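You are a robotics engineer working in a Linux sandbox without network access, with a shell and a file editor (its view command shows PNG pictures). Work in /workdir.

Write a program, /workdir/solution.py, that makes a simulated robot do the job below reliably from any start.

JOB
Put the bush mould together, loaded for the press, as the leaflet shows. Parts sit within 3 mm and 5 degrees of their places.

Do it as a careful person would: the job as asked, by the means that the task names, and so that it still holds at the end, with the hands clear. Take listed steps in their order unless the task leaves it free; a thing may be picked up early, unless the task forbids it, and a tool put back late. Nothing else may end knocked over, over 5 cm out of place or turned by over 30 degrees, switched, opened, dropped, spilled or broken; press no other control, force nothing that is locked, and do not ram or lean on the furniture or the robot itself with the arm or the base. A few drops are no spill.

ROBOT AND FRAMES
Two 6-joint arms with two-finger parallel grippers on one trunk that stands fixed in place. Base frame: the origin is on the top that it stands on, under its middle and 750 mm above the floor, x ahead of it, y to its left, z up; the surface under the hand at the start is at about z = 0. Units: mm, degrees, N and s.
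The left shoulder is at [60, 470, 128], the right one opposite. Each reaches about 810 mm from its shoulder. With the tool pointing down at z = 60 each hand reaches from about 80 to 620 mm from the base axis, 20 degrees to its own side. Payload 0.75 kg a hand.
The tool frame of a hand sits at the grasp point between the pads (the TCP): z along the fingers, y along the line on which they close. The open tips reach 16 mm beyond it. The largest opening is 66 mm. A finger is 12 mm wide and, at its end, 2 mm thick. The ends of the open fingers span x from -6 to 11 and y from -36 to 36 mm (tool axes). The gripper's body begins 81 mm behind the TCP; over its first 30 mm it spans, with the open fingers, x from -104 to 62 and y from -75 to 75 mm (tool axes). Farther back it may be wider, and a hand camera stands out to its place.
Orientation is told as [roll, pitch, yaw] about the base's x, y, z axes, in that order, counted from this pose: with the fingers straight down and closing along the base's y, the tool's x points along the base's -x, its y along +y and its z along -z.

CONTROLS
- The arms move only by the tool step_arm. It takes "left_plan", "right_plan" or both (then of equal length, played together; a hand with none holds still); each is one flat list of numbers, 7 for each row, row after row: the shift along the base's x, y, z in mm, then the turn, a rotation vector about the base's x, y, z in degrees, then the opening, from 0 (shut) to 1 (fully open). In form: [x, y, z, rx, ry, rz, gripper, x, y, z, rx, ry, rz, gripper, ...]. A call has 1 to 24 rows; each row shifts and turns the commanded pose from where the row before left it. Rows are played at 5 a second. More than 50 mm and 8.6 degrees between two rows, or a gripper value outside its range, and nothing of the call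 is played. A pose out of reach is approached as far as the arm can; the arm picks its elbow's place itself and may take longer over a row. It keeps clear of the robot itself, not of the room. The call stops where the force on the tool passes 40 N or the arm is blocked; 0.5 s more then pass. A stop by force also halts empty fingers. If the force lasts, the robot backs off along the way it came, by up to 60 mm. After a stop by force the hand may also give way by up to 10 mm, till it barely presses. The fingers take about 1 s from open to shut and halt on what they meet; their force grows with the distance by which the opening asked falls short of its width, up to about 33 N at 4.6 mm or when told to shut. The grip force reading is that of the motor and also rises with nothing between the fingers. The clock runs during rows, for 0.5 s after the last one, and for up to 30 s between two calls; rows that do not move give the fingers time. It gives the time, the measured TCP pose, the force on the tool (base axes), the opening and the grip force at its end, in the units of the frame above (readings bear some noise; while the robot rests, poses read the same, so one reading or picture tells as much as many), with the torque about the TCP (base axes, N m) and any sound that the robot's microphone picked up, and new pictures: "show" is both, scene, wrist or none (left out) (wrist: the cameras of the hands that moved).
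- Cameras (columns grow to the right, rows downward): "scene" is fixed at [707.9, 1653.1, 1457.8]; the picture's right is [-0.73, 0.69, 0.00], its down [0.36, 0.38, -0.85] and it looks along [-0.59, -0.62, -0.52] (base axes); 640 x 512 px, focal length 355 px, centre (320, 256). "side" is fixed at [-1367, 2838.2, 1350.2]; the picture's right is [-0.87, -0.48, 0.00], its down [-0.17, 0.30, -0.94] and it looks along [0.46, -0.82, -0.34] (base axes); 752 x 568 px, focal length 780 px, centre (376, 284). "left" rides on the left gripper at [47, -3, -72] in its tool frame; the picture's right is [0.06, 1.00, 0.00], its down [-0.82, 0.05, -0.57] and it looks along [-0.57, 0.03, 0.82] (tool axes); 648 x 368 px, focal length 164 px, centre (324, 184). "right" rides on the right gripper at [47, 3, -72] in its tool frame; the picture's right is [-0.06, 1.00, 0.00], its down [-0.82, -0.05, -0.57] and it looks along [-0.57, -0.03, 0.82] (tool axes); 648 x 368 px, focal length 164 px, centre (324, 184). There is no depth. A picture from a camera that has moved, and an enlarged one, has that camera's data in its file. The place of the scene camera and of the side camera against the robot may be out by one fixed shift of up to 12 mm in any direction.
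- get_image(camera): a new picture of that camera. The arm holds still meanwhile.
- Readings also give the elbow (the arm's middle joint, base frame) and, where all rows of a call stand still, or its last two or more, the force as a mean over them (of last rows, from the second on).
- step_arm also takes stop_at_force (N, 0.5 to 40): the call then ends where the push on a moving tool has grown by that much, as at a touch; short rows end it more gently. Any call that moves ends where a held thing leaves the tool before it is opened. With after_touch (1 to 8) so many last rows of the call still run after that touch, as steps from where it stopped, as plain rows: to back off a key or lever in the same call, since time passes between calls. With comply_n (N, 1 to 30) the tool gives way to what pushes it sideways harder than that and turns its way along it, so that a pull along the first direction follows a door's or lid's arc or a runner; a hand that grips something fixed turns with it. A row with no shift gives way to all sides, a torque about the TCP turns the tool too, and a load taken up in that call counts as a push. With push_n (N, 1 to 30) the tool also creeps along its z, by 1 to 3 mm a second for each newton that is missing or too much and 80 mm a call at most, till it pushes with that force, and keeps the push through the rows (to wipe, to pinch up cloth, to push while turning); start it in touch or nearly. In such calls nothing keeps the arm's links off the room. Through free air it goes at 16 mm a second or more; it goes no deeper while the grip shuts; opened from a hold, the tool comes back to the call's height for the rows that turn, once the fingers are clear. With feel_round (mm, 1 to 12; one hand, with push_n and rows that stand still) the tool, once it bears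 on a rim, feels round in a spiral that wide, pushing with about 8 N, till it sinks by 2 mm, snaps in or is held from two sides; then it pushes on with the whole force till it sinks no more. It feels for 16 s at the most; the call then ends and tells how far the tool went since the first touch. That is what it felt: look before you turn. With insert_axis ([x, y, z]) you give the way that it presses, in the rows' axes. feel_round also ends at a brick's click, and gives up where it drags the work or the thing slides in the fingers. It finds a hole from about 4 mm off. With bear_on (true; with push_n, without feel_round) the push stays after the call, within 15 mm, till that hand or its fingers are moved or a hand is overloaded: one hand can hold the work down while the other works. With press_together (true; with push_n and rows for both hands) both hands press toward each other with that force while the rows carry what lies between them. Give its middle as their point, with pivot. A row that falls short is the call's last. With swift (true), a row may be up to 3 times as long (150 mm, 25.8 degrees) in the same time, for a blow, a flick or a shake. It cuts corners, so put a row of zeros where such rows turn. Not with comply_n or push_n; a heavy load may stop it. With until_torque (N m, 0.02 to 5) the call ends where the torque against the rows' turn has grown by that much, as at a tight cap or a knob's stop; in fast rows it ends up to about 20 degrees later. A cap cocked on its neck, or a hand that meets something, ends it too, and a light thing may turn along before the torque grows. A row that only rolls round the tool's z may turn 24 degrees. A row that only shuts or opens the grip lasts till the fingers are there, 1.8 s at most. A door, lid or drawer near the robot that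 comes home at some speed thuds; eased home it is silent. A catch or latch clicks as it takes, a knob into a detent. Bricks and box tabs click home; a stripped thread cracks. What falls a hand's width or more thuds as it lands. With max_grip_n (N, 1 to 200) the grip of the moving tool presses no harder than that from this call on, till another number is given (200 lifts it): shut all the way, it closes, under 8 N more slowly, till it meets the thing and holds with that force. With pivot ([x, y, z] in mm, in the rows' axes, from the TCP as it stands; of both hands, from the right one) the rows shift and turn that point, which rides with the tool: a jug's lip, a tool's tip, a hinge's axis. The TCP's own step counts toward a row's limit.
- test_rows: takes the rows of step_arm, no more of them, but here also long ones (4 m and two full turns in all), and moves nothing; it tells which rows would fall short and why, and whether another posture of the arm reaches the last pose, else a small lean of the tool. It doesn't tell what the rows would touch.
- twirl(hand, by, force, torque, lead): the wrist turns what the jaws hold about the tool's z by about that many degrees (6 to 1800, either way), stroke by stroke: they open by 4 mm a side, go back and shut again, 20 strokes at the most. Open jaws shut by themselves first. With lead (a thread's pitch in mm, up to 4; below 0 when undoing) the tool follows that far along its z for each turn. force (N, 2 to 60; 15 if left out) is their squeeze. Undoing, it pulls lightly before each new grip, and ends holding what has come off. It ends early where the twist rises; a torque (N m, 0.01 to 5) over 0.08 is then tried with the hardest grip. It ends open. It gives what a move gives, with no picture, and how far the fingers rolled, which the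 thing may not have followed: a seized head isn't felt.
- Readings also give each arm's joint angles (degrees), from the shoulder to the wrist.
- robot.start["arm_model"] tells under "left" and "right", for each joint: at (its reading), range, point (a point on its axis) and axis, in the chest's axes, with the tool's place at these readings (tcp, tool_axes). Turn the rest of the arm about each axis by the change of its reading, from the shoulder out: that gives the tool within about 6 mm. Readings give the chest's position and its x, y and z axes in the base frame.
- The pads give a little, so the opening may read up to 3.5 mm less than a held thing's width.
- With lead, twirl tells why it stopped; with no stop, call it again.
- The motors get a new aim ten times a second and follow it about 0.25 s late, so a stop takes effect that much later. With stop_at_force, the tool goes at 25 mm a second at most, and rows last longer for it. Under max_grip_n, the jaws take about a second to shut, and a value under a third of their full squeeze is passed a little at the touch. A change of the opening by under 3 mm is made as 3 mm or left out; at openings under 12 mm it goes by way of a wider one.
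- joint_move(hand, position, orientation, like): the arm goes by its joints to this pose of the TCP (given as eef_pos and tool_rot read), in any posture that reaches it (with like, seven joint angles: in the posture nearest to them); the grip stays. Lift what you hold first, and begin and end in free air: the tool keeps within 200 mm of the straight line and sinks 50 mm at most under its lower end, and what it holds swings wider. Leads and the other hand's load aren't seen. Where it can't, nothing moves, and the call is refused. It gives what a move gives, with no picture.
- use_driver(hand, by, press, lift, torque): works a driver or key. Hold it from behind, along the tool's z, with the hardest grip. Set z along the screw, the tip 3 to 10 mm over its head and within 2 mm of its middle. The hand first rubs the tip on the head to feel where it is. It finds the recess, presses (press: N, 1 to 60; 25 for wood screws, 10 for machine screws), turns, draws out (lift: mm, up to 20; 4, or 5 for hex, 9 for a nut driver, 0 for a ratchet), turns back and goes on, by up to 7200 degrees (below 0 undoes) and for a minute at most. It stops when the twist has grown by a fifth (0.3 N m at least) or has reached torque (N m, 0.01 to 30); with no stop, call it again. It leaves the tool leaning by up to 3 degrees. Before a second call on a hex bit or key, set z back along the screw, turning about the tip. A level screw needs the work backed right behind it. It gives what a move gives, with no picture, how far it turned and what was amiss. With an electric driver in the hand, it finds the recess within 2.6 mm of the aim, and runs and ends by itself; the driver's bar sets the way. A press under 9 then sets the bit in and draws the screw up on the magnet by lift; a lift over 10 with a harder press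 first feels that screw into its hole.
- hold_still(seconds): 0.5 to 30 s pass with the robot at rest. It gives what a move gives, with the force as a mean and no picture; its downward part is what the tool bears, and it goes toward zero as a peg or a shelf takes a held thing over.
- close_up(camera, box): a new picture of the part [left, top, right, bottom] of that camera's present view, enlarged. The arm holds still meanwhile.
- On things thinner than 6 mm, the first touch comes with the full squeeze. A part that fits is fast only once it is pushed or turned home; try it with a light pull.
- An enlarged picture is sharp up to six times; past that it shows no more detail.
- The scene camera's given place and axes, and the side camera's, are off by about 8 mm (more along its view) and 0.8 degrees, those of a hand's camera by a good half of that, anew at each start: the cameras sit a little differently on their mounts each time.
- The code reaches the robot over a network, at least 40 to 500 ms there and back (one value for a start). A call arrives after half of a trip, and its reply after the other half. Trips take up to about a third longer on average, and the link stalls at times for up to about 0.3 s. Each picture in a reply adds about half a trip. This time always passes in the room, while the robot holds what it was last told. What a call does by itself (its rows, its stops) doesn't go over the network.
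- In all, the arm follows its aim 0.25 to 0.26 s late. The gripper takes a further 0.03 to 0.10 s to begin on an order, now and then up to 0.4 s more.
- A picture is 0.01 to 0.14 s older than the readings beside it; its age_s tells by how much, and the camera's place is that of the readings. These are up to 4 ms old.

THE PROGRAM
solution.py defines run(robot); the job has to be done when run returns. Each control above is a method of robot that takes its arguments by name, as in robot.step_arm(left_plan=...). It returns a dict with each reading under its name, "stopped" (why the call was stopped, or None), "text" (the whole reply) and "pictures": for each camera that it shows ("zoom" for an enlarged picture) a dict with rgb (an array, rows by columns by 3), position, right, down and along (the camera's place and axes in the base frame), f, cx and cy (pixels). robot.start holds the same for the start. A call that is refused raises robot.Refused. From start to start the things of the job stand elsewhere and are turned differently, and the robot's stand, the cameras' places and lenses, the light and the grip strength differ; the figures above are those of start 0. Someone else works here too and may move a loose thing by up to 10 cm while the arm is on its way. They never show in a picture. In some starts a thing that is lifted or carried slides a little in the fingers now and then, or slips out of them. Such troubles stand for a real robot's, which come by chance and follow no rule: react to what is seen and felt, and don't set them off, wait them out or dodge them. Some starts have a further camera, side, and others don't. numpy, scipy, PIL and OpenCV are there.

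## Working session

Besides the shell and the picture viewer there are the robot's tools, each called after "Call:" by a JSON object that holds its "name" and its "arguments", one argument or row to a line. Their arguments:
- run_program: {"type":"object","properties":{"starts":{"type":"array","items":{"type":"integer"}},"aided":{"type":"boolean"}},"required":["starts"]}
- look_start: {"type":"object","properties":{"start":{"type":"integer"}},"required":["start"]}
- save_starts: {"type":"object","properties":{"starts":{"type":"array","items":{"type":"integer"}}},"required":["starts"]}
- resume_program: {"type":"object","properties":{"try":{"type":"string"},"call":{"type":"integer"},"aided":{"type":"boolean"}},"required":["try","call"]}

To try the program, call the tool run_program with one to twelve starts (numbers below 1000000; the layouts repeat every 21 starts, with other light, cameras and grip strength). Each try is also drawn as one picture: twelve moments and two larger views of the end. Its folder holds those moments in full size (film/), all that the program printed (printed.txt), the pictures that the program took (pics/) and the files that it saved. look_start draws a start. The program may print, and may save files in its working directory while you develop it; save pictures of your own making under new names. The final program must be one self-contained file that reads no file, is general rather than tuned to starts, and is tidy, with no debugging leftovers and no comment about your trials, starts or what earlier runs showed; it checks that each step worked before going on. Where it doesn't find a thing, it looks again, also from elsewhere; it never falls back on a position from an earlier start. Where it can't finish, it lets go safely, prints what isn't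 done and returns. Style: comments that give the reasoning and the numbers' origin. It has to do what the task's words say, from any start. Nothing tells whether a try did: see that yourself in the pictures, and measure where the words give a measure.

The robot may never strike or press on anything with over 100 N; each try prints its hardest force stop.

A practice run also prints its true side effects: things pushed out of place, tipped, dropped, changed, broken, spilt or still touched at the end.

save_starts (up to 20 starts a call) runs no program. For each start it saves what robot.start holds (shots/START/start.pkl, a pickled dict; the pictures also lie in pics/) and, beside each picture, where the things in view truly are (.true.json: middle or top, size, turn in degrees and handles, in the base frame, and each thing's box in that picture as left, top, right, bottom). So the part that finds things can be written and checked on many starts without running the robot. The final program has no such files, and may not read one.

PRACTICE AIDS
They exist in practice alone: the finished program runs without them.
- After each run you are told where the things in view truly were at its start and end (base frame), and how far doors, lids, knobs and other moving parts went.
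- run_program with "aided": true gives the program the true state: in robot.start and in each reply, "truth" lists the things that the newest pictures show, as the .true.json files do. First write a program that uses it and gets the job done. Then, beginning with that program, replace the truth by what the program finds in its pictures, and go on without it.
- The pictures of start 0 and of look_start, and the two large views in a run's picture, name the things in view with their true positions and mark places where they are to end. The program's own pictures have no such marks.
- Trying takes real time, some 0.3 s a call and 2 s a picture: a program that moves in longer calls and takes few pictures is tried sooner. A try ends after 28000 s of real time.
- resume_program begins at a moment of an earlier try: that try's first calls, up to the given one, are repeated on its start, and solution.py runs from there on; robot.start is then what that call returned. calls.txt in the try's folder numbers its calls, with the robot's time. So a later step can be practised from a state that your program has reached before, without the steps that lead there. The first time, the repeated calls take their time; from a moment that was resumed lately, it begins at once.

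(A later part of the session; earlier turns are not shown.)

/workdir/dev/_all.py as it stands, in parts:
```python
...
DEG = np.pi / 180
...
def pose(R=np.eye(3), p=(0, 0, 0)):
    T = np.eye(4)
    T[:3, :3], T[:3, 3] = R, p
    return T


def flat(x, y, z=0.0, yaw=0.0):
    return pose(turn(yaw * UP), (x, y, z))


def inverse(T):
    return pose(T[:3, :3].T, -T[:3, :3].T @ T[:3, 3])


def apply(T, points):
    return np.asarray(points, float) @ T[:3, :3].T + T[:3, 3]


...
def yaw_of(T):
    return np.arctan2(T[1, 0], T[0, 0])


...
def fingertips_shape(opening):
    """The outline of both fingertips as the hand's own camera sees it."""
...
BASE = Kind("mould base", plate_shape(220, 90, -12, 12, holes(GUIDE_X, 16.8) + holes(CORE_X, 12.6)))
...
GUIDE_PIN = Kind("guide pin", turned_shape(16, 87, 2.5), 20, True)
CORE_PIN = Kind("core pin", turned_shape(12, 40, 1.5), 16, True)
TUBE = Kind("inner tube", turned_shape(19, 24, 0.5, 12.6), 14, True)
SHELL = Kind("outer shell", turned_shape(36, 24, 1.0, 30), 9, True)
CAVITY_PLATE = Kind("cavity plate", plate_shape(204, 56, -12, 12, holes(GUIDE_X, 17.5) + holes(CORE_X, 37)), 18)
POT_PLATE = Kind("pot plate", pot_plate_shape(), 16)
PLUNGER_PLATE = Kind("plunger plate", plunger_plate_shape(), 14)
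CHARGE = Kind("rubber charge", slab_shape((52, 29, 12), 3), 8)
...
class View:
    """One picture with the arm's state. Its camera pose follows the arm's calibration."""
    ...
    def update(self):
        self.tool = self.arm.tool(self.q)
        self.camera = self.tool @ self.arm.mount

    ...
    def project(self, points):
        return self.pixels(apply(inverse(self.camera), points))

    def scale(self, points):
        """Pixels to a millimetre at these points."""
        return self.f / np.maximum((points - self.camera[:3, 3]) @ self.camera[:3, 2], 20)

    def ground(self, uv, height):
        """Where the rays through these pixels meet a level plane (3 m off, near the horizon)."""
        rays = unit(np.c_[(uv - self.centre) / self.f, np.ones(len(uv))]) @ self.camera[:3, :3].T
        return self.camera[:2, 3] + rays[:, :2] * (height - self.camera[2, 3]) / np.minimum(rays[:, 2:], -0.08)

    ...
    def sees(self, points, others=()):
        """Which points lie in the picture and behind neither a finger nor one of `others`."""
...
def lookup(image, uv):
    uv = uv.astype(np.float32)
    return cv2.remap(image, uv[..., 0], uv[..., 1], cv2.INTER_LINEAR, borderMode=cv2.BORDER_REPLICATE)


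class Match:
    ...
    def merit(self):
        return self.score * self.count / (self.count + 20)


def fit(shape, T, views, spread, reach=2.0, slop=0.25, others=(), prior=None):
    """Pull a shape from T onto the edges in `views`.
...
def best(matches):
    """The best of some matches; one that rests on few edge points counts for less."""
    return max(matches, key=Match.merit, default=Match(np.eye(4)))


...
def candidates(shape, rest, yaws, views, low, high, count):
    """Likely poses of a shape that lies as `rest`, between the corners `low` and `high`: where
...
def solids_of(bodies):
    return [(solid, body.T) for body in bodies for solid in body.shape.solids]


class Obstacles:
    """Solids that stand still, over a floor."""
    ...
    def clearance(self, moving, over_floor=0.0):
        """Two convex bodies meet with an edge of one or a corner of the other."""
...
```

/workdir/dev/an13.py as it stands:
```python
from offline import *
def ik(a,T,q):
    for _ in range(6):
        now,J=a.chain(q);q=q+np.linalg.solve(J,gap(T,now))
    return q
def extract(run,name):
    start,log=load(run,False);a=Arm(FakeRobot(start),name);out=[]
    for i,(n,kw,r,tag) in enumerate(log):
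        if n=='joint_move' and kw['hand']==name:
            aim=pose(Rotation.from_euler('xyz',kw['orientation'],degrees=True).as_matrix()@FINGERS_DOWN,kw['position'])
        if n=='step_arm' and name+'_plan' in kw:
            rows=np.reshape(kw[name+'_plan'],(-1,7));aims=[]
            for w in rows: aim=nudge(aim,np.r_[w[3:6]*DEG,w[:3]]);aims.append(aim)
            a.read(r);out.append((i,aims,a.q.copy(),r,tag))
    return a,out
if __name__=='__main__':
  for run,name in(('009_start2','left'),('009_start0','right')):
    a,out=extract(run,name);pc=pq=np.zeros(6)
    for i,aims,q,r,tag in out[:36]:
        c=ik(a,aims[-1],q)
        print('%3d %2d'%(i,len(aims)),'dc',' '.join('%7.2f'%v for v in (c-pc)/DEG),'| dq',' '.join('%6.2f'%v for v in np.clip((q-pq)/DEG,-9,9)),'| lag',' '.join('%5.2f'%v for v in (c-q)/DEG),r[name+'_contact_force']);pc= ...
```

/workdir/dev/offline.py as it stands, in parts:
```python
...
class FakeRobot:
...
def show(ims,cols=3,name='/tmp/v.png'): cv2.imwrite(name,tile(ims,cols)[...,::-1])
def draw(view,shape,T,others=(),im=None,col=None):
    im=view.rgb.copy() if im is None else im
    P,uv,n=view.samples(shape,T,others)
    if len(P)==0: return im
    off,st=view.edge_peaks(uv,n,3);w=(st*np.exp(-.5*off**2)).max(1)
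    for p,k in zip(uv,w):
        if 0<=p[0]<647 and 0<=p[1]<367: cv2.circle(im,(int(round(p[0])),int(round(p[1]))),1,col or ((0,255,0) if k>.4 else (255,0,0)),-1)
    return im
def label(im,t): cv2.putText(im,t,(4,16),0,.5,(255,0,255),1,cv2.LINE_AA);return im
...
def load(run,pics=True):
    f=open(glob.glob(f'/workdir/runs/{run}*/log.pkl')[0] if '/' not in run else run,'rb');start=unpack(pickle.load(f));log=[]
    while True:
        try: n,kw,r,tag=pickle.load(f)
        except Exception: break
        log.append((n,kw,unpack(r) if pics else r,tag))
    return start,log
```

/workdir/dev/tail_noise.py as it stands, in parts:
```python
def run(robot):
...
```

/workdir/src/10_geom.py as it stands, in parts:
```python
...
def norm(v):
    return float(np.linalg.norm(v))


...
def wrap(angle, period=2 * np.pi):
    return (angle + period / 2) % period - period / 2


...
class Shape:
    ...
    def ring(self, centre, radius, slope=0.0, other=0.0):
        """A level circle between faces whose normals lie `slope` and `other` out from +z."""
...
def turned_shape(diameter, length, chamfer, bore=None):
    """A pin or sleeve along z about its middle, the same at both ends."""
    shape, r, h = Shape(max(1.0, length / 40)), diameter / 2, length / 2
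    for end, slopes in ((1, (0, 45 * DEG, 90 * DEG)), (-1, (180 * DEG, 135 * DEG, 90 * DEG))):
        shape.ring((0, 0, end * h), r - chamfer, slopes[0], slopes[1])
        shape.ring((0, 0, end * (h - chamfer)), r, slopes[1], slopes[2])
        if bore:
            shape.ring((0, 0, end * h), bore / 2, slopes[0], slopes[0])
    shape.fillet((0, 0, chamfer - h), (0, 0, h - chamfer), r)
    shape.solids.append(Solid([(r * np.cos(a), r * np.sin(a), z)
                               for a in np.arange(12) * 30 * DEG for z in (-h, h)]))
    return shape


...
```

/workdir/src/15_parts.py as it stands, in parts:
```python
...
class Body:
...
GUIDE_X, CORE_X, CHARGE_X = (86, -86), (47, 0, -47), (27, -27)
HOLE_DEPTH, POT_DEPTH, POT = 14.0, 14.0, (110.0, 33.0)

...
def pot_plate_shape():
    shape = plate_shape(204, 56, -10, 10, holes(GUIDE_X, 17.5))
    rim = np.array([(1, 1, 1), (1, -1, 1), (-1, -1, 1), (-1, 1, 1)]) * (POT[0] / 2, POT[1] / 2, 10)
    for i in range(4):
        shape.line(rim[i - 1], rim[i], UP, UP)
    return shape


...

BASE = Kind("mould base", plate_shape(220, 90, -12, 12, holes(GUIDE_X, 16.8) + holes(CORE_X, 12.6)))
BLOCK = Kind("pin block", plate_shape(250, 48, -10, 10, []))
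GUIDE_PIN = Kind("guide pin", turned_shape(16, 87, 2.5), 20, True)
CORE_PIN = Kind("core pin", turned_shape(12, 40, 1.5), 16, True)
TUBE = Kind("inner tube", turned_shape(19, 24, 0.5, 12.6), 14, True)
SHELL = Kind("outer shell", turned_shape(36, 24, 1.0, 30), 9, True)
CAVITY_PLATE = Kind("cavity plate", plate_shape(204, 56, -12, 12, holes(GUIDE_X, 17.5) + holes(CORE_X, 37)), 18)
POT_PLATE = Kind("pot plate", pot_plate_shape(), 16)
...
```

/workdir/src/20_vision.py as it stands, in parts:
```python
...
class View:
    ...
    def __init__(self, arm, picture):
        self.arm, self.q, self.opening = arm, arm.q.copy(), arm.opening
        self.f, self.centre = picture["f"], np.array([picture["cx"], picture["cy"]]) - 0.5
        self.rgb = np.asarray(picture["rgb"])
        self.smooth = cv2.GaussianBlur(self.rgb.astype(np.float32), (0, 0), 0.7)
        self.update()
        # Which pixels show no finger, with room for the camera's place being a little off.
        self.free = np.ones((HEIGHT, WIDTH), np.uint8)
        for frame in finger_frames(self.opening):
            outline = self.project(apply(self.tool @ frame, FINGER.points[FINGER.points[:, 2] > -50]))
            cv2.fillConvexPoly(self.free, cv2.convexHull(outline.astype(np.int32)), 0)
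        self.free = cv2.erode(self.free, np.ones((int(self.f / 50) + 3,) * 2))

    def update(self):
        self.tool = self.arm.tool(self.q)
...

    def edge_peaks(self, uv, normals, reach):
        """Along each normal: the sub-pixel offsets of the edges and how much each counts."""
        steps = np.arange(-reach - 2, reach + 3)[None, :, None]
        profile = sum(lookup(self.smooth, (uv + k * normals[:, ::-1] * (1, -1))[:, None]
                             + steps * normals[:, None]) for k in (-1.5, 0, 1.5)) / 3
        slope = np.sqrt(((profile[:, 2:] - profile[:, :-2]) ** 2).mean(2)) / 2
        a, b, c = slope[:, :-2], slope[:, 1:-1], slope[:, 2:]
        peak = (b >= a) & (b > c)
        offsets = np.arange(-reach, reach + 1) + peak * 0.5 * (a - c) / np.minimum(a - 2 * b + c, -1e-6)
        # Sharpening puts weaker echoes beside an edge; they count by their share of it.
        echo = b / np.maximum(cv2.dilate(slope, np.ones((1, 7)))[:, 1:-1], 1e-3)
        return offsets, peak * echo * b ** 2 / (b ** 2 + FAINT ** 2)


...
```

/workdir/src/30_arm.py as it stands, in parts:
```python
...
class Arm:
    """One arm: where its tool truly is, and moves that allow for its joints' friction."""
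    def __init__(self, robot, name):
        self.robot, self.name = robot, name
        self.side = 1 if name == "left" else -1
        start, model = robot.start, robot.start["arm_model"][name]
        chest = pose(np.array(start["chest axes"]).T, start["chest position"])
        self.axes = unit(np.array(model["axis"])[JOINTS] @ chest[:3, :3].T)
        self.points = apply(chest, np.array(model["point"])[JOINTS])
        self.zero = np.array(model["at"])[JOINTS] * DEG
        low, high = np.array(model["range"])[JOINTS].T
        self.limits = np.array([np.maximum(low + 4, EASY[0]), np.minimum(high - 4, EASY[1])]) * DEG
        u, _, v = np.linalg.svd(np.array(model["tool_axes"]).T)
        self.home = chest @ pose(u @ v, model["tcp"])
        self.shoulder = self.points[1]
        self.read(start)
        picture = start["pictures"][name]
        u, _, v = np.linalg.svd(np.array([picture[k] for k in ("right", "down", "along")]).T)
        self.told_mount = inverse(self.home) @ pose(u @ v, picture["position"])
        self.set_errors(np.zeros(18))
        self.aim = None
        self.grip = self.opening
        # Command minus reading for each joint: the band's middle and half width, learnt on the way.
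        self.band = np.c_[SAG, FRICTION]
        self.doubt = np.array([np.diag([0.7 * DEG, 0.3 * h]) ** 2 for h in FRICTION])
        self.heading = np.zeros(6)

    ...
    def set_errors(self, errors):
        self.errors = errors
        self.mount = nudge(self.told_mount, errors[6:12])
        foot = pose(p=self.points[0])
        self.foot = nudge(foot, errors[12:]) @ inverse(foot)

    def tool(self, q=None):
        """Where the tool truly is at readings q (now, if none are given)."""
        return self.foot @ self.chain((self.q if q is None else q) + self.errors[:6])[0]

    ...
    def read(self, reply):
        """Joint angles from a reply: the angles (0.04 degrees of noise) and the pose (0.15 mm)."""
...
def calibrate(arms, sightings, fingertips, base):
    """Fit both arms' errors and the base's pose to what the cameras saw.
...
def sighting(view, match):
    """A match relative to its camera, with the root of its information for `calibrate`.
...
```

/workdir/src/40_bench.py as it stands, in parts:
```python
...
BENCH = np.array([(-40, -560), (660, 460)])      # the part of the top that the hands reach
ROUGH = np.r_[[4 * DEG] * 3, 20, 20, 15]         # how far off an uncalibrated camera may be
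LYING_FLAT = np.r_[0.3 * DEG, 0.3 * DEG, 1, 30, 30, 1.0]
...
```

```bash
cd /workdir && sed -i 's/        self.grip = self.opening$/        self.grip = MAX_OPENING/' src/30_arm.py && cat >> dev/offline.py <<'E'
class Replay:
    class Refused(Exception): pass
    def __init__(s,run): s.start,s.log=load(run);s.i=0
    def __getattr__(s,name):
        def call(**kw):
            n,k,r,tag=s.log[s.i]
            if n!=name: raise RuntimeError(f'replay diverged at {s.i}: {name} vs {n}')
            s.i+=1;s.last=r;return r
        return call
def views_of(run,errors=None):
    """all views of a log: list of (index, tag, view); arms calibrated from the untagged pictures"""
    start,log=load(run);rb=FakeRobot(start);arms={n:Arm(rb,n) for n in('left','right')};V=[]
    for i,(n,kw,r,tag) in enumerate(log):
        if 'left_eef_pos' in r:
            for a in arms.values():
                if a.name+'_plan' in kw or kw.get('hand')==a.name: a.read(r)
        elif n in('close_up','get_image'):
            v=View(arms[kw['camera']],list(r['pictures'].values())[0]);v.truth=r.get('truth');V.append((i,tag,v))
    cache=f'/workdir/dev/cal_{run}.pkl'
    if not os.path.exists(cache):
        B=None;S=[];F=[]
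        for i,tag,v in V:
            if tag: break
            v.update()
            if v.f<170: 
                m=best(fit(BASE.shape,T,[v],ROUGH,6) for T in candidates(BASE.shape,BASE.rest,np.pi,[v],*BENCH,4));guess=m.T
                if B is None and m.merit()>.55: B=flat(*m.T[:2,3],12,yaw_of(m.T))
                continue
            if v.free.mean()<.75 and abs(v.centre[0]-324)<30 and v.centre[1]>100 and v.centre[1]<270:
                sh=fingertips_shape(v.opening)
                m=best(fit(sh,v.tool@pose(p=d),[v],np.r_[[0.5*DEG]*3,5,5,5],3,.2,None,v.tool) for d in itertools.product((-4,0,4),(-4,0,4),(-4,4)))
                if m.score>.72: F.append(sighting(v,m));continue
            m=best(fit(BASE.shape,T,[v],ROUGH,k) for T in candidates(BASE.shape,BASE.rest,np.pi,[v],B[:2,3]-30,B[:2,3]+30,2)+[B] for k in(2,5))
            if m.merit()>.6:
                m.T=m.T if m.T[:3,0]@B[:3,0]>0 else m.T@flat(0,0,0,np.pi)
                S.append(sighting(v,m));B,mis=calibrate(list(arms.values()),S,F,B)
        B,mis=calibrate(list(arms.values()),S,F,B);print(run,len(S),len(F),mis)
        pickle.dump((B,[a.errors for a in arms.values()]),open(cache,'wb'))
    B,E=pickle.load(open(cache,'rb'))
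    for a,e in zip(arms.values(),E): a.set_errors(e)
    for _,_,v in V: v.update()
    return start,log,arms,B,V
E
cat > dev/an15.py <<'E'
from an13 import *
for run in('010_start5','010_start7','010_start12'):
    start,log,arms,B,V=views_of(run);a=arms['right'];_,out=extract(run,'right');out={o[0]:o for o in out}
    R=[]
    for i,tag,v in V:
        if tag!='noise': continue
        m=fit(BASE.shape,B,[v],np.r_[[.1*DEG]*2,1,5,5,.3],2,.1)
        obs=apply(inverse(v.camera),m.T[:3,3]);rd=apply(inverse(v.camera),B[:3,3])
        c=ik(a,out[i-1][1][-1],v.q);cm=apply(inverse(a.tool(c)@a.mount),B[:3,3])
        # lateral error seen, mm
        lat=lambda p:(p[:2]/p[2]-obs[:2]/obs[2])*obs[2]
        R.append(np.r_[lat(rd),lat(cm),(c-v.q)/DEG])
    R=np.array(R);print(run);print(R[3:]-R[3:].mean(0)) if run.endswith('5') else 0
    print('diff std/sqrt2',np.diff(R[4:15],axis=0).std(0)/2**.5,np.diff(R[15:25],axis=0).std(0)/2**.5,np.diff(R[25:],axis=0).std(0)/2**.5,sep='\n')
E
python3 dev/an15.py
```

```text
010_start5 14 4 [1.74 2.43 1.2  1.4  2.13 1.34 0.89 1.49 1.27 1.09 1.26 1.13 1.88 3.06 0.71 0.6  0.73 0.61]
010_start5
[[-0.12  0.28 -1.26 -0.46 -0.   -0.04  0.01 -0.05 -0.15 -0.03]
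 [ 0.13  0.25 -1.27 -0.11  0.03 -0.15  0.18 -0.02 -0.31  0.  ]
 [ 0.2   0.13 -0.25 -0.17  0.   -0.06  0.16 -0.04 -0.15  0.  ]
 [-0.02  0.14  0.64  0.53  0.01  0.07  0.19 -0.04  0.   -0.03]
 [-0.19  0.18 -0.07 -1.03 -0.1  -0.07  0.09 -0.03 -0.06 -0.12]
 [-0.09  0.31 -0.43 -0.82 -0.08 -0.07  0.14 -0.01 -0.17 -0.1 ]
 [-0.02  0.1  -0.04 -0.36 -0.03 -0.07  0.08 -0.03 -0.04 -0.06]
 [-0.03  0.15 -0.09  0.03 -0.01  0.06  0.06 -0.01 -0.05 -0.04]
 [ 0.02  0.02 -0.4   0.18  0.05  0.12  0.02 -0.05 -0.08  0.01]
 [ 0.02 -0.27 -0.52  0.08  0.07  0.19 -0.06 -0.05 -0.04  0.03]
 [-0.12 -0.02 -0.81  0.63  0.08  0.22 -0.09 -0.01 -0.04  0.05]
 [ 0.22  0.01 -1.13 -1.18 -0.04  0.19 -0.17 -0.01 -0.18 -0.05]
 [ 0.02  0.04 -0.97 -0.75 -0.01  0.28 -0.14 -0.03 -0.14 -0.02]
 [-0.05  0.01 -0.53 -0.29 -0.01  0.22 -0.22  0.    0.05 -0.  ]
 [-0.01  0.13  0.08 -0.15 -0.03  0.07 -0.17  0.02  0.12 -0.05]
 [-0.01 -0.1  -0.27 -0.05  0.02  0.19 -0.24 -0.    0.11 -0.01]
 [-0.03 -0.03  0.06  0.31  0.04 -0.14 -0.03 -0.    0.06  0.02]
 [ 0.01 -0.1  -0.35 -0.13  0.02 -0.13 -0.01  0.   -0.06  0.02]
 [-0.02 -0.14 -0.11  0.34  0.06 -0.16  0.19 -0.02 -0.16  0.05]
 [ 0.2   0.07  0.35  0.85  0.06 -0.06  0.11  0.   -0.06  0.07]
 [ 0.02 -0.05  0.78  0.16 -0.04 -0.07  0.01  0.07  0.1   0.03]
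 [ 0.01 -0.12  1.01  0.6  -0.01  0.11 -0.06  0.06  0.19  0.01]
 [ 0.07  0.07  1.    0.52 -0.01  0.08 -0.08  0.02  0.19  0.06]
 [-0.02 -0.24  0.99  0.32 -0.01 -0.15 -0.07  0.06  0.24  0.02]
 [-0.1  -0.3   1.1   0.31 -0.01 -0.2   0.02  0.06  0.21  0.02]
 [-0.02 -0.25  1.19  0.32 -0.02 -0.21  0.02  0.06  0.22  0.06]
 [-0.07 -0.29  1.28  0.3  -0.02 -0.24  0.08  0.06  0.2   0.06]]
diff std/sqrt2
[0.11 0.11 0.38 0.58 0.04 0.05 0.03 0.01 0.07 0.03]
[0.07 0.09 0.24 0.29 0.03 0.1  0.08 0.02 0.08 0.02]
[0.05 0.1  0.03 0.06 0.   0.06 0.03 0.01 0.02 0.02]
010_start7 14 4 [1.57 1.56 0.83 1.32 1.28 1.99 2.7  1.86 1.19 1.79 1.52 1.3  1.59 2.26 0.9  0.83 1.09 0.72]
010_start7
diff std/sqrt2
[0.19 0.09 0.42 0.19 0.02 0.15 0.29 0.01 0.14 0.02]
[0.13 0.1  0.59 0.66 0.02 0.3  0.81 0.03 0.39 0.03]
[0.07 0.06 0.15 0.14 0.01 0.02 0.08 0.01 0.03 0.  ]
010_start12 14 4 [1.38 1.31 1.1  0.62 1.54 2.24 1.98 1.87 1.96 1.79 1.59 1.35 1.45 2.43 0.67 0.42 0.99 0.72]
010_start12
diff std/sqrt2
[0.09 0.09 0.27 0.45 0.02 0.15 0.19 0.02 0.1  0.04]
[0.09 0.1  0.46 0.68 0.02 0.29 1.07 0.01 0.55 0.03]
[0.05 0.11 0.01 0.17 0.01 0.03 0.3  0.01 0.17 0.  ]
```

```bash
cd /workdir && cat > dev/an16.py <<'E'
from offline import *
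K={k.name:k for k in(BASE,GUIDE_PIN,CORE_PIN,TUBE,SHELL,CAVITY_PLATE,POT_PLATE,PLUNGER_PLATE,CHARGE)}
def peaks(x,g,n=3):
    i=[k for k in range(1,len(g)-1) if g[k]>=g[k-1] and g[k]>g[k+1]];i=sorted(sorted(i,key=lambda k:-g[k])[:n]);return ' '.join('%.2f(%.0f)'%(x[k],g[k]) for k in i if g[k]>.15*g.max())
def prof(v,T,P,x):  # P[n,len(x),3]
    W=apply(T,P);ok=v.sees(W[:,len(x)//2].copy())
    if ok.mean()<.6: return None
    im=lookup(v.smooth,v.project(W[ok]));return np.sqrt((np.gradient(im,axis=1)**2).mean(2)).mean(0)/(x[1]-x[0])
ims=[]
for run in('008_start0','008_start2'):
    start,log,arms,B,V=views_of(run);off=B[:3,3]-[t for t in start['truth'] if t['name']=='mould base'][0]['centre']
    for name,k in K.items():
        vs=[v for i,tag,v in V if tag==name]
        if not vs: continue
        t=[t for t in start['truth'] if t['name']==name and t['centre'][0]<440][0];rest=flat(0,0,49.5) if k is GUIDE_PIN else k.rest
        c=np.array(t['centre'][:2])+off[:2]
        m=best(fit(k.shape,T,vs,np.r_[.01,.01,1,30,30,3],3,.6) for T in candidates(k.shape,rest,0 if k.is_round else np.pi,vs,c-15,c+15,3))
        print(run,name,m.score,m.T[:3,3]-t['centre']-off)
        for v in vs:
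            w=fit(k.shape,m.T,[v],np.r_[.004,.004,.01,2,2,1],1.5,.15);T=w.T;h=k.height/2
            if run.endswith('0') or k is CORE_PIN: ims.append(label(draw(v,k.shape,T),'%.2f'%w.score)) if len(ims)<200 else 0
            if v.scale(T[:3,3])<3.2: continue
            out=[]
            a=np.arange(60)*6*DEG
            rings={BASE:[(86,8.4),(-86,8.4),(47,6.3),(-47,6.3)],CAVITY_PLATE:[(86,8.7),(-86,8.7),(47,18.5),(-47,18.5)],POT_PLATE:[(86,8.7),(-86,8.7)],PLUNGER_PLATE:[(86,8.7),(-86,8.7)],GUIDE_PIN:[(0,6)],CORE_PIN:[(0,4.5)],TUBE:[(0,6.5),(0,9.5)],SHELL:[(0,15),(0,17.5)]}.get(k,[])
            for x0,r0 in rings:
                x=np.arange(r0-2,r0+2,.04);P=np.stack([x0+np.outer(np.cos(a),x),np.outer(np.sin(a),x),np.full((60,len(x)),h)],-1);g=prof(v,T,P,x)
                if g is not None: out.append('x%d D: '%x0+peaks(2*x,g))
            if k is POT_PLATE:
                for ax,r0,span in((0,55,12),(0,-55,12),(1,16.5,40),(1,-16.5,40)):
                    x=np.arange(r0-3,r0+3,.04);o=np.linspace(-span,span,20) if ax==0 else np.linspace(25,50,20)*np.sign(apply(inverse(T),np.r_[v.ground(np.array([[324,184]]),20)[0],20])[0])
                    P=np.zeros((20,len(x),3));P[...,ax]=x;P[...,1-ax]=o[:,None];P[...,2]=h;g=prof(v,T,P,x)
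                    if g is not None: out.append('ax%d '%ax+peaks(x,g))
            print('   %.2f %.1fpx/mm'%(w.score,v.scale(T[:3,3])),' | '.join(out))
pickle.dump(ims,open('/tmp/ims.pkl','wb'));print(len(ims))
E
python3 dev/an16.py
```

```text
008_start0 15 3 [1.87 2.1  1.35 1.27 1.79 1.23 1.69 0.5  1.72 1.31 1.78 1.91 1.45 2.6  2.22 0.85 0.98 1.63]
008_start0 mould base 0.6768808314991522 [-0.22  0.3   0.04]
   0.83 5.8px/mm x86 D: 17.04(214) 17.92(51) | x47 D: 13.16(211) 13.88(47)
   0.75 3.7px/mm x-86 D: 17.12(236) | x-47 D: 13.16(223)
   0.86 5.6px/mm x86 D: 16.96(232) 17.76(71) | x47 D: 13.00(250)
   0.91 5.6px/mm x-86 D: 17.04(247) | x-47 D: 12.92(251)
   0.97 5.3px/mm x86 D: 16.72(163) | x47 D: 12.84(191) 14.04(32)
   0.75 3.9px/mm x-86 D: 16.96(351) | x-47 D: 12.92(231) 13.32(216)
   0.11 4.5px/mm x86 D: 17.12(7) 17.44(7) 18.00(7) | x47 D: 13.64(2) 15.32(2) 16.44(2)
   0.16 4.3px/mm x-86 D: 16.96(16) 17.28(11) 18.80(9) | x-47 D: 8.92(2) 13.56(2) 16.44(2)
008_start0 guide pin 0.8216351707395567 [ 2.36 -1.62  0.11]
   0.82 6.2px/mm x0 D: 11.04(139) 14.48(37) 15.84(36)
   0.72 4.2px/mm x0 D: 10.96(70) 14.96(16) 15.36(16)
   0.77 4.1px/mm x0 D: 11.20(221)
   0.70 3.3px/mm x0 D: 10.80(22) 11.28(23) 11.60(22)
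008_start0 core pin 0.8593542023678054 [-1.25  1.43  1.35]
   0.79 6.0px/mm x0 D: 9.08(512) 11.48(112) 11.88(95)
   0.90 5.7px/mm x0 D: 9.08(392)
   0.88 5.4px/mm x0 D: 9.08(130) 11.32(43) 11.72(46)
008_start0 inner tube 0.8371141486093406 [ 5.29 -1.43  0.01]
   0.66 5.7px/mm x0 D: 12.60(84) 13.96(323) | x0 D: 17.80(251) 19.08(156)
   0.65 5.6px/mm x0 D: 12.04(49) 13.96(208) | x0 D: 17.80(156) 18.92(76)
   0.67 5.5px/mm x0 D: 12.04(48) 12.20(48) 13.88(215) | x0 D: 17.72(148) 18.84(52)
008_start0 outer shell 0.7924715635600387 [ 3.61 -0.83 -0.04]
   0.69 5.0px/mm x0 D: 30.16(48) 32.08(53) | x0 D: 32.04(53) 34.12(42) 35.64(152)
   0.68 4.8px/mm x0 D: 31.28(46) 31.44(46) 32.16(56) | x0 D: 34.36(87) 34.84(84) 35.24(77)
   0.62 5.6px/mm x0 D: 31.28(26) 31.52(25) 32.08(42) | x0 D: 34.44(85) 34.92(78) 35.72(60)
008_start0 cavity plate 0.6785679534022063 [-0.77  1.31 -0.11]
   0.68 5.8px/mm x86 D: 17.32(274) | x47 D: 37.32(264)
   0.47 4.0px/mm x-47 D: 37.48(271)
   0.68 5.4px/mm x86 D: 17.24(219) 18.04(99) | x47 D: 37.48(194)
   0.58 5.5px/mm x-86 D: 17.40(312) | x-47 D: 37.48(302)
   0.80 5.3px/mm x86 D: 17.16(150) 17.32(148) 18.36(33) | x47 D: 37.40(145) 38.36(42)
   0.68 3.6px/mm x-86 D: 17.72(363) | x-47 D: 36.52(53) 37.40(188) 38.12(110)
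   0.15 4.4px/mm x86 D: 17.40(14) 17.56(14) 18.28(14) | x47 D: 37.24(13) 38.12(16) 38.84(15)
   0.21 4.0px/mm x-86 D: 14.28(6) 14.68(6) 14.92(6) | x-47 D: 36.68(16) 37.72(17) 38.44(14)
008_start0 pot plate 0.6266069958319472 [-1.96 -0.65  0.56]
   0.35 5.8px/mm x86 D: 13.96(63) 14.20(57) 14.60(54) | ax0 53.60(23) 54.04(25) 55.04(126) | ax1 -17.18(220) -16.94(216) -16.62(123)
   0.71 3.5px/mm x-86 D: 17.56(252) | ax0 -55.12(132) -53.28(20) -53.08(20) | ax1 14.70(62) 18.10(74) 18.66(258) | ax1 -18.58(238) -18.14(97) -15.34(56)
   0.60 4.0px/mm x86 D: 17.56(332) | ax0 54.76(10) 54.96(11) 55.16(11) | ax1 18.34(134) 18.66(140) | ax1 -18.50(266)
   0.48 5.4px/mm x-86 D: 17.40(205) | ax0 -53.88(5) -53.72(6) -53.48(6) | ax1 18.50(172) 18.78(224) | ax1 -18.30(278)
   0.50 5.3px/mm x86 D: 17.24(150) | ax0 57.36(2) 57.56(2) 57.88(2) | ax1 16.14(29) 16.26(32) 19.38(153) | ax1 -17.38(214) -16.74(125)
   0.51 4.5px/mm ax0 -54.40(80) -53.76(17) -53.60(14)
008_start0 plunger plate 0.6802017676944749 [-1.63 -2.62 -0.86]
   0.83 5.9px/mm x-86 D: 17.56(376) 18.28(70)
   0.87 5.9px/mm x86 D: 17.64(391)
   0.84 5.4px/mm x-86 D: 17.32(158)
   0.82 3.6px/mm x86 D: 16.92(106) 17.64(346)
   0.68 3.7px/mm x-86 D: 17.64(370)
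   0.76 5.4px/mm x86 D: 17.40(135) 18.52(40)
   0.87 4.6px/mm x-86 D: 17.48(156)
   0.85 4.6px/mm x86 D: 17.24(157)
008_start0 rubber charge 0.8644587151517166 [ 4.22 -1.88  0.52]
   0.99 4.4px/mm 
   0.88 5.4px/mm 
   0.97 4.7px/mm 
   0.82 4.5px/mm 
008_start2 15 3 [2.4  1.61 1.14 1.15 2.31 2.98 2.38 2.11 1.12 1.8  2.44 1.43 0.95 1.8  6.38 0.8  0.82 1.35]
008_start2 mould base 0.8371543887858289 [ 0.01 -0.12  0.32]
   0.92 5.7px/mm x86 D: 16.88(149) 18.16(33) 18.32(34) | x47 D: 12.92(170) 14.20(29)
   0.72 4.4px/mm x-47 D: 9.16(37) 13.08(220)
   0.91 5.7px/mm x86 D: 16.72(191) 17.84(33) 18.08(32) | x47 D: 12.84(233)
   0.93 5.7px/mm x-86 D: 16.80(213) | x-47 D: 12.76(217)
   0.91 5.6px/mm x86 D: 16.56(113) | x47 D: 12.60(141)
   0.73 4.0px/mm x-86 D: 16.96(299) | x-47 D: 13.00(221)
   0.85 4.4px/mm x86 D: 15.68(44) 16.16(47) 16.40(45) | x47 D: 11.88(59) 12.12(60) 12.28(60)
   0.84 4.0px/mm x-86 D: 16.72(167) | x-47 D: 12.44(119) 14.12(30)
008_start2 guide pin 0.7191054761562568 [1.   2.34 0.31]
   0.67 6.0px/mm x0 D: 10.96(72) 14.08(19) 14.64(17)
   0.72 4.0px/mm x0 D: 11.12(105) 15.28(25) 15.52(26)
   0.70 4.0px/mm x0 D: 10.96(53) 12.24(19) 15.52(15)
008_start2 core pin 0.7148649754701634 [-4.47 -1.14  1.13]
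   0.82 6.2px/mm x0 D: 9.08(279) 11.64(105) 12.20(109)
   0.84 6.1px/mm x0 D: 9.08(137) 11.24(41) 11.56(41)
   0.85 6.0px/mm x0 D: 9.16(364)
   0.51 5.0px/mm x0 D: 5.88(16) 6.12(17) 6.28(16)
008_start2 inner tube 0.8474024054150148 [-4.71 -1.97  0.56]
   0.68 5.8px/mm x0 D: 12.60(85) 13.96(398) | x0 D: 17.80(290) 19.08(113)
   0.67 5.6px/mm x0 D: 11.72(51) 13.96(248) | x0 D: 17.72(159) 18.68(62) 19.56(45)
   0.69 5.6px/mm x0 D: 12.28(43) 12.60(38) 13.96(248) | x0 D: 17.80(189) 19.08(75)
008_start2 outer shell 0.7026731392441146 [-0.39 -1.4  -0.76]
   0.66 4.7px/mm x0 D: 26.48(7) 30.16(34) 32.00(36) | x0 D: 32.04(36) 34.20(25) 35.64(140)
   0.65 5.3px/mm x0 D: 29.44(22) 31.52(40) 32.16(54) | x0 D: 34.52(91) 34.76(91) 35.24(83)
   0.69 4.8px/mm x0 D: 29.36(28) 31.20(48) 32.16(47) | x0 D: 34.60(84) 35.24(79) 35.56(70)
   0.51 4.4px/mm x0 D: 30.24(32) 30.48(34) 30.88(32) | x0 D: 34.68(65) 34.92(65) 35.16(64)
008_start2 cavity plate 0.8445585333319963 [ 1.63 -1.12  0.57]
   0.59 5.6px/mm x86 D: 17.24(221) | x47 D: 37.40(239)
   0.72 3.9px/mm x-86 D: 17.64(237) 18.68(38) | x-47 D: 37.24(110) 37.56(102) 37.80(100)
   0.68 5.6px/mm x86 D: 17.24(189) | x47 D: 37.40(207)
   0.70 5.6px/mm x-86 D: 17.32(238) | x-47 D: 37.40(207)
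   0.76 5.6px/mm x86 D: 17.00(133) | x47 D: 37.24(123) 37.40(122)
   0.52 4.1px/mm x-47 D: 37.48(181)
008_start2 pot plate 0.6582513224987061 [4.12 0.22 0.95]
   0.38 5.4px/mm x86 D: 17.24(181) | ax0 55.20(5) 55.32(5) 57.04(6) | ax1 16.18(40) 16.30(41) 19.38(122) | ax1 -17.34(126)
   0.71 3.6px/mm x-86 D: 17.64(235) | ax0 -56.56(77) -53.84(17) -53.68(17) | ax1 15.42(53) 15.58(54) 18.74(205)
   0.62 5.4px/mm x86 D: 17.48(248) | ax0 54.08(33) 54.72(13) 54.88(14) | ax1 18.22(94) 18.58(121) | ax1 -18.50(209) -18.42(208) -18.26(157)
   0.58 5.3px/mm x-86 D: 17.24(162) | ax0 -55.28(10) -54.52(10) -52.80(32) | ax1 18.22(102) 18.62(97) | ax1 -18.34(194)
   0.52 5.3px/mm x86 D: 16.84(118) 17.00(119) 18.52(23) | ax0 53.00(3) 54.20(2) 54.48(2) | ax1 18.42(155) | ax1 -18.38(105) -18.02(52) -16.70(19)
   0.55 4.1px/mm x-86 D: 17.56(347) | ax0 -54.32(31) -54.20(37) -53.80(17) | ax1 -18.54(160) -18.10(150)
008_start2 rubber charge 0.7312772753026836 [-4.56 -0.16  0.25]
   1.00 4.7px/mm 
   0.98 4.9px/mm 
   0.89 5.5px/mm 
   0.49 4.5px/mm 
66/workdir/dev/_all.py:176: RuntimeWarning: invalid value encountered in divide
  out = unit(out + radius * across / (across ** 2).sum(1, keepdims=True))
```

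```bash
cd /workdir && python3 - <<'E'
p='src/10_geom.py'; s=open(p).read()
s=s.replace('''        if bore:
            shape.ring((0, 0, end * h), bore / 2, slopes[0], slopes[0])
''','''        if bore:
            shape.ring((0, 0, end * h), bore / 2 + chamfer, slopes[0], slopes[0])
            shape.ring((0, 0, end * (h - chamfer)), bore / 2, slopes[0], slopes[0])
''')
s=s.replace("across / (across ** 2).sum(1, keepdims=True))","across / ((across ** 2).sum(1, keepdims=True) + 1e-9))")
open(p,'w').write(s)
p='src/15_parts.py'; s=open(p).read()
s=s.replace("(110.0, 33.0)","(110.0, 37.0)").replace("GUIDE_X, 17.5","GUIDE_X, 17.4").replace("CORE_X, 12.6","CORE_X, 12.9").replace("GUIDE_X, 16.8","GUIDE_X, 16.9").replace("CORE_X, 37)","CORE_X, 37.4)")
s=s.replace("turned_shape(19, 24, 0.5, 12.6)","turned_shape(19, 24, 0.65, 12.6)").replace("turned_shape(36, 24, 1.0, 30)","turned_shape(36, 24, 0.85, 30.3)").replace("turned_shape(12, 40, 1.5)","turned_shape(12, 40.5, 1.5)")
open(p,'w').write(s)
p='src/20_vision.py'; s=open(p).read()
s=s.replace('''    def edge_peaks(self''','''    def tints(self, shape, T, others):
        """Colours within a shape's outline, as shares of the table's (most of any picture)."""
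        solid = shape.solids[0]
        points = apply(T, solid.middle + 0.7 * (solid.points - solid.middle))
        points = points[self.sees(points, others)]
        return lookup(self.smooth, self.project(points)[None])[0] / self.table if len(points) else np.zeros((0, 3))

    def edge_peaks(self''')
s=s.replace('''        self.free = cv2.erode(self.free, np.ones((int(self.f / 50) + 3,) * 2))
''','''        self.free = cv2.erode(self.free, np.ones((int(self.f / 50) + 3,) * 2))
        self.table = np.percentile(self.smooth[::8, ::8].reshape(-1, 3), 75, axis=0) + 1
''')
open(p,'w').write(s)
E
cat > dev/t3.py <<'E'
from offline import *
def truths(start,log):
    th={}
    for r in [start]+[e[2] for e in log]:
        for t in r.get('truth') or []: th[(t['name'],tuple(t['centre']))]=t
    return list(th.values())
if __name__=='__main__':
  for run in sys.argv[1:]:
    start,log,arms,B,V=views_of(run);tr=truths(start,log);tb=[t for t in tr if t['name']=='mould base'][0]
    dy=wrap(yaw_of(B)-tb['yaw']*DEG,np.pi);toT=flat(*tb['centre'][:2])@flat(0,0,0,-dy)@flat(*-B[:2,3])
    vs=[v for i,tag,v in V if tag=='survey'];bodies=[Body(BASE,B)];print(run,sorted(set(t['name'] for t in tr)))
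    for k,n in((BLOCK,1),(CAVITY_PLATE,1),(POT_PLATE,1),(PLUNGER_PLATE,1),(GUIDE_PIN,2),(SHELL,3),(CHARGE,2),(TUBE,3),(CORE_PIN,3)):
        t0=time.time();rest=flat(0,0,49.5) if k is GUIDE_PIN else k.rest
        C=candidates(k.shape,rest,0 if k.is_round else np.pi,vs,*BENCH,n+(12 if k.length<100 else 4));t1=time.time();M=[]
        for r,T in enumerate(C):
            if k is not GUIDE_PIN and Obstacles(solids_of(bodies)).clearance([(k.shape.solids[0],T)],9)<-4: continue
            m=fit(k.shape,T,vs,LYING_FLAT,2.5,.7,bodies);m.rank=r;M.append(m)
        M.sort(key=lambda m:-m.merit());print(' ',k.name,'%.1f %.1f'%(t1-t0,time.time()-t1))
        for m in M[:n+2]:
            p=apply(toT,m.T[:3,3]);near=min(tr,key=lambda t:norm(p[:2]-t['centre'][:2]));d=norm(p[:2]-near['centre'][:2])
            tint=np.vstack([v.tints(k.shape,m.T,bodies) for v in vs])
            print('     #%d %.2f n=%d'%(m.rank,m.merit(),m.count),p.round(0),np.median(tint,0) if len(tint) else '',near['name'] if d<25 else '-','%.1f'%d if d<25 else '')
        bodies+=[Body(k,m.T) for m in M[:n]]
    ims=[]
    for v in vs:
        im=v.rgb.copy()
        for b in bodies: draw(v,b.shape,b.T,[o for o in bodies if o is not b],im)
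        ims.append(im[::-1,::-1])
    show([ims[i] for i in(7,6,15,14,5,4,13,12,3,2,11,10,1,0,9,8)],4,f'/tmp/s_{run}.png')
E
python3 dev/t3.py 008_start0 008_start2 010_start5
```

```text
008_start0 ['cavity plate', 'core pin', 'guide pin', 'inner tube', 'mould base', 'outer shell', 'plunger plate', 'pot plate', 'rubber charge']
  pin block 0.6 0.3
     #0 0.79 n=1230 [403. -15.  11.] [0.91 0.76 0.58] - 
     #1 0.59 n=1224 [406.  20.  10.] [0.91 0.75 0.56] - 
     #4 0.55 n=1190 [408.  50.  10.] [0.91 0.76 0.58] - 
  cavity plate 0.7 0.4
     #0 0.73 n=1391 [136. -81.  13.] [0.8  0.85 0.94] cavity plate 0.6
     #2 0.52 n=1124 [ 337. -285.    8.] [0.79 0.83 0.91] pot plate 0.1
     #1 0.44 n=1494 [ 146. -126.   14.] [0.8  0.83 0.91] - 
  pot plate 0.7 0.2
     #0 0.71 n=1044 [ 337. -285.   10.] [0.8  0.84 0.92] pot plate 0.1
     #3 0.48 n=1140 [ 337. -261.   10.] [0.88 0.91 1.02] pot plate 23.5
     #2 0.45 n=850 [ 440. -369.   10.] [0.88 0.92 1.02] plunger plate 2.1
  plunger plate 0.7 0.0
     #2 0.73 n=577 [ 440. -368.   10.] [0.88 0.91 1.02] plunger plate 1.7
  guide pin 0.7 0.5
     #5 0.74 n=301 [ 396. -119.   51.] [0.6  0.55 0.47] guide pin 0.3
     #6 0.72 n=320 [410.  88.  51.] [0.63 0.61 0.55] guide pin 0.5
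     #4 0.51 n=290 [ 338. -200.   49.] [0.6  0.6  0.59] - 
     #1 0.36 n=185 [ 126. -180.   51.] [0.84 0.89 0.89] - 
  outer shell 1.1 0.7
     #0 0.66 n=568 [152. 334.  14.] [0.27 0.28 0.29] outer shell 1.0
     #2 0.63 n=1197 [276. 205.  13.] [0.28 0.28 0.26] outer shell 0.6
     #1 0.63 n=602 [485. 270.  13.] [0.24 0.25 0.26] outer shell 1.1
     #3 0.30 n=482 [302. 348.  11.] [0.81 0.34 0.31] - 
     #4 0.30 n=332 [233. 347.  12.] [0.21 0.21 0.22] - 
  rubber charge 4.2 0.5
     #0 0.80 n=204 [354. 250.   6.] [0.23 0.24 0.28] rubber charge 0.7
     #1 0.76 n=334 [367. 161.   7.] [0.25 0.25 0.28] rubber charge 1.4
     #4 0.69 n=315 [ 520. -213.    7.] [0.84 0.85 0.88] - 
     #3 0.67 n=317 [ 521. -207.    7.] [0.84 0.85 0.89] - 
  inner tube 0.9 0.3
     #1 0.71 n=298 [246. 309.  13.] [0.51 0.44 0.23] inner tube 0.6
     #2 0.63 n=381 [341. 299.  12.] [0.69 0.59 0.29] inner tube 0.7
     #0 0.61 n=749 [298. 267.  12.] [0.63 0.56 0.27] inner tube 1.1
     #4 0.40 n=418 [ 422. -283.   10.] [0.31 0.3  0.27] - 
     #10 0.38 n=192 [ 457. -452.   12.]  - 
  core pin 0.7 0.2
     #2 0.78 n=575 [ 470. -133.   21.] [0.6  0.6  0.56] core pin 0.5
     #0 0.69 n=527 [ 140. -224.   21.] [0.55 0.55 0.52] core pin 0.5
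     #9 0.37 n=149 [599. 149.  20.] [0.98 0.99 1.05] - 
     #6 0.34 n=206 [ 608. -126.   21.] [1.01 1.03 1.1 ] - 
     #12 0.33 n=199 [ 612. -123.   19.] [1.01 1.03 1.1 ] - 
008_start2 ['cavity plate', 'core pin', 'guide pin', 'inner tube', 'mould base', 'outer shell', 'pot plate', 'rubber charge']
  pin block 0.3 0.2
     #0 0.59 n=1077 [438.  -2.  11.] [0.91 0.76 0.56] - 
     #2 0.41 n=1072 [438. -34.   9.] [0.9  0.74 0.54] - 
     #4 0.40 n=1024 [439.  29.   8.] [0.9  0.75 0.55] - 
  cavity plate 0.4 0.3
     #0 0.78 n=1504 [ 170. -193.   13.] [0.78 0.82 0.9 ] cavity plate 1.7
     #3 0.56 n=855 [ 326. -310.    9.] [0.8  0.83 0.91] pot plate 1.2
     #2 0.54 n=1272 [ 178. -239.   12.] [0.91 0.94 1.  ] - 
  pot plate 0.5 0.2
     #0 0.78 n=816 [ 326. -310.   10.] [0.82 0.85 0.93] pot plate 1.2
     #2 0.46 n=933 [ 441. -339.   12.] [0.94 0.98 1.08] - 
     #4 0.14 n=1286 [374. -18.  11.] [0.98 0.98 0.96] - 
  plunger plate 0.5 0.1
     #0 0.80 n=664 [ 441. -338.   11.] [0.95 0.99 1.09] - 
  guide pin 0.6 0.4
     #4 0.74 n=159 [440. 101.  48.] [0.64 0.6  0.54] guide pin 0.7
     #9 0.69 n=212 [ 52. 189.  49.] [0.74 0.74 0.76] outer shell 8.5
     #0 0.29 n=388 [170. 200.  50.] [0.93 0.92 0.91] inner tube 5.3
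     #8 0.22 n=103 [ 302. -337.   50.] [0.74 0.77 0.82] - 
  outer shell 1.0 0.5
     #1 0.65 n=859 [150. -28.  14.] [0.21 0.21 0.21] outer shell 1.4
     #2 0.57 n=1088 [438. 193.  12.] [0.26 0.26 0.26] outer shell 0.7
     #4 0.32 n=310 [231. 348.  11.] [0.21 0.21 0.22] - 
     #11 0.31 n=1138 [427. 192.   9.] [0.32 0.32 0.3 ] outer shell 12.1
     #7 0.29 n=304 [231. 407.  12.] [0.2  0.2  0.22] - 
  rubber charge 2.9 0.3
     #0 0.91 n=288 [302. 176.   7.] [0.25 0.26 0.28] rubber charge 0.7
     #1 0.84 n=325 [506. 193.   6.] [0.24 0.25 0.27] rubber charge 0.1
     #11 0.56 n=281 [ 518. -250.    5.] [0.8  0.8  0.82] - 
     #8 0.38 n=124 [486.  18.   6.] [0.95 0.93 0.9 ] - 
  inner tube 0.7 0.3
     #1 0.68 n=311 [172. 315.  14.] [0.67 0.57 0.29] inner tube 0.6
     #3 0.63 n=518 [207.  81.  14.] [0.73 0.63 0.3 ] inner tube 0.2
     #4 0.60 n=910 [164. 200.  14.] [0.59 0.51 0.31] inner tube 0.7
     #9 0.32 n=509 [421. 452.  12.] [0.67 0.56 0.28] - 
     #12 0.31 n=516 [422. 392.  12.] [0.6  0.49 0.25] - 
  core pin 0.7 0.2
     #0 0.69 n=305 [243. 169.  22.] [0.65 0.65 0.62] core pin 0.2
     #1 0.69 n=306 [218. -17.  22.] [0.65 0.65 0.61] core pin 0.5
     #8 0.65 n=558 [ 423. -160.   21.] [0.59 0.58 0.54] core pin 0.9
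     #12 0.25 n=484 [ 408. -167.   22.] [0.82 0.81 0.78] core pin 17.5
     #7 0.23 n=297 [ 529. -258.   20.] [0.68 0.69 0.7 ] - 
010_start5 ['cavity plate', 'core pin', 'guide pin', 'inner tube', 'mould base', 'outer shell', 'plunger plate', 'pot plate', 'rubber charge']
  pin block 0.3 0.2
     #0 0.71 n=871 [387.  27.  11.] [0.91 0.76 0.57] - 
     #1 0.54 n=877 [382. -14.   9.] [0.89 0.75 0.57] - 
     #3 0.47 n=913 [396.  96.   9.] [0.9  0.77 0.58] - 
  cavity plate 0.4 0.3
     #0 0.83 n=1061 [  99. -191.   13.] [0.82 0.86 0.98] cavity plate 1.8
     #1 0.59 n=877 [  86. -236.   13.] [0.87 0.89 0.98] - 
     #3 0.55 n=1053 [ 241. -270.    9.] [0.86 0.9  1.  ] pot plate 1.9
  pot plate 0.4 0.2
     #0 0.77 n=1021 [ 241. -270.   11.] [0.87 0.9  1.01] pot plate 2.1
     #3 0.53 n=1097 [ 234. -252.   11.] [0.87 0.9  1.01] pot plate 18.7
     #2 0.39 n=1354 [ 374. -247.   12.] [0.91 0.95 1.04] plunger plate 2.0
  plunger plate 0.5 0.1
     #2 0.65 n=880 [ 374. -247.   12.] [0.92 0.96 1.05] plunger plate 2.1
  guide pin 0.5 0.3
     #12 0.63 n=318 [374. -76.  50.] [0.62 0.56 0.48] guide pin 2.0
     #7 0.34 n=178 [ 204. -190.   49.] [0.58 0.57 0.56] - 
     #2 0.34 n=258 [317. 211.  49.] [0.94 0.95 0.96] core pin 2.5
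     #6 0.29 n=211 [242. 215.  49.] [0.74 0.73 0.69] - 
  outer shell 0.9 0.6
     #0 0.64 n=361 [ 90. 251.  13.] [0.39 0.38 0.38] outer shell 3.0
     #2 0.62 n=562 [257. 285.  13.] [0.3  0.29 0.28] outer shell 2.5
     #1 0.59 n=789 [400. 248.  13.] [0.24 0.24 0.25] outer shell 2.5
     #12 0.29 n=373 [179. 452.  12.] [0.32 0.31 0.31] - 
     #3 0.29 n=329 [181. 393.  12.] [0.21 0.21 0.23] - 
  rubber charge 3.7 0.4
     #0 0.83 n=98 [ 33. 319.   6.] [0.26 0.27 0.3 ] rubber charge 3.9
     #1 0.80 n=222 [ 88. 161.   7.] [0.23 0.23 0.25] rubber charge 2.8
     #6 0.50 n=98 [ 26. 320.   6.] [0.26 0.27 0.3 ] rubber charge 10.6
     #11 0.47 n=89 [ 641. -102.    6.] [0.64 0.65 0.65] - 
  inner tube 1.1 0.5
     #2 0.70 n=449 [291. 354.  13.] [0.62 0.52 0.25] inner tube 3.0
     #1 0.62 n=706 [246. 179.  13.] [0.74 0.64 0.3 ] inner tube 1.2
     #0 0.60 n=839 [270. 224.  12.] [0.66 0.58 0.28] inner tube 2.5
     #13 0.32 n=831 [318. 213.  14.] [0.67 0.66 0.66] core pin 4.2
     #12 0.32 n=509 [370. 438.  12.] [0.65 0.54 0.27] - 
  core pin 0.9 0.5
     #10 0.81 n=297 [ 515. -274.   20.] [0.62 0.62 0.57] core pin 2.7
     #11 0.79 n=480 [138.  37.  22.] [0.66 0.65 0.61] core pin 1.3
     #1 0.69 n=490 [314. 210.  20.] [0.5  0.5  0.46] core pin 1.7
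     #12 0.29 n=366 [ 495. -154.   20.] [0.66 0.68 0.7 ] - 
     #8 0.25 n=270 [ 378. -166.   20.] [0.71 0.73 0.8 ] - 
```

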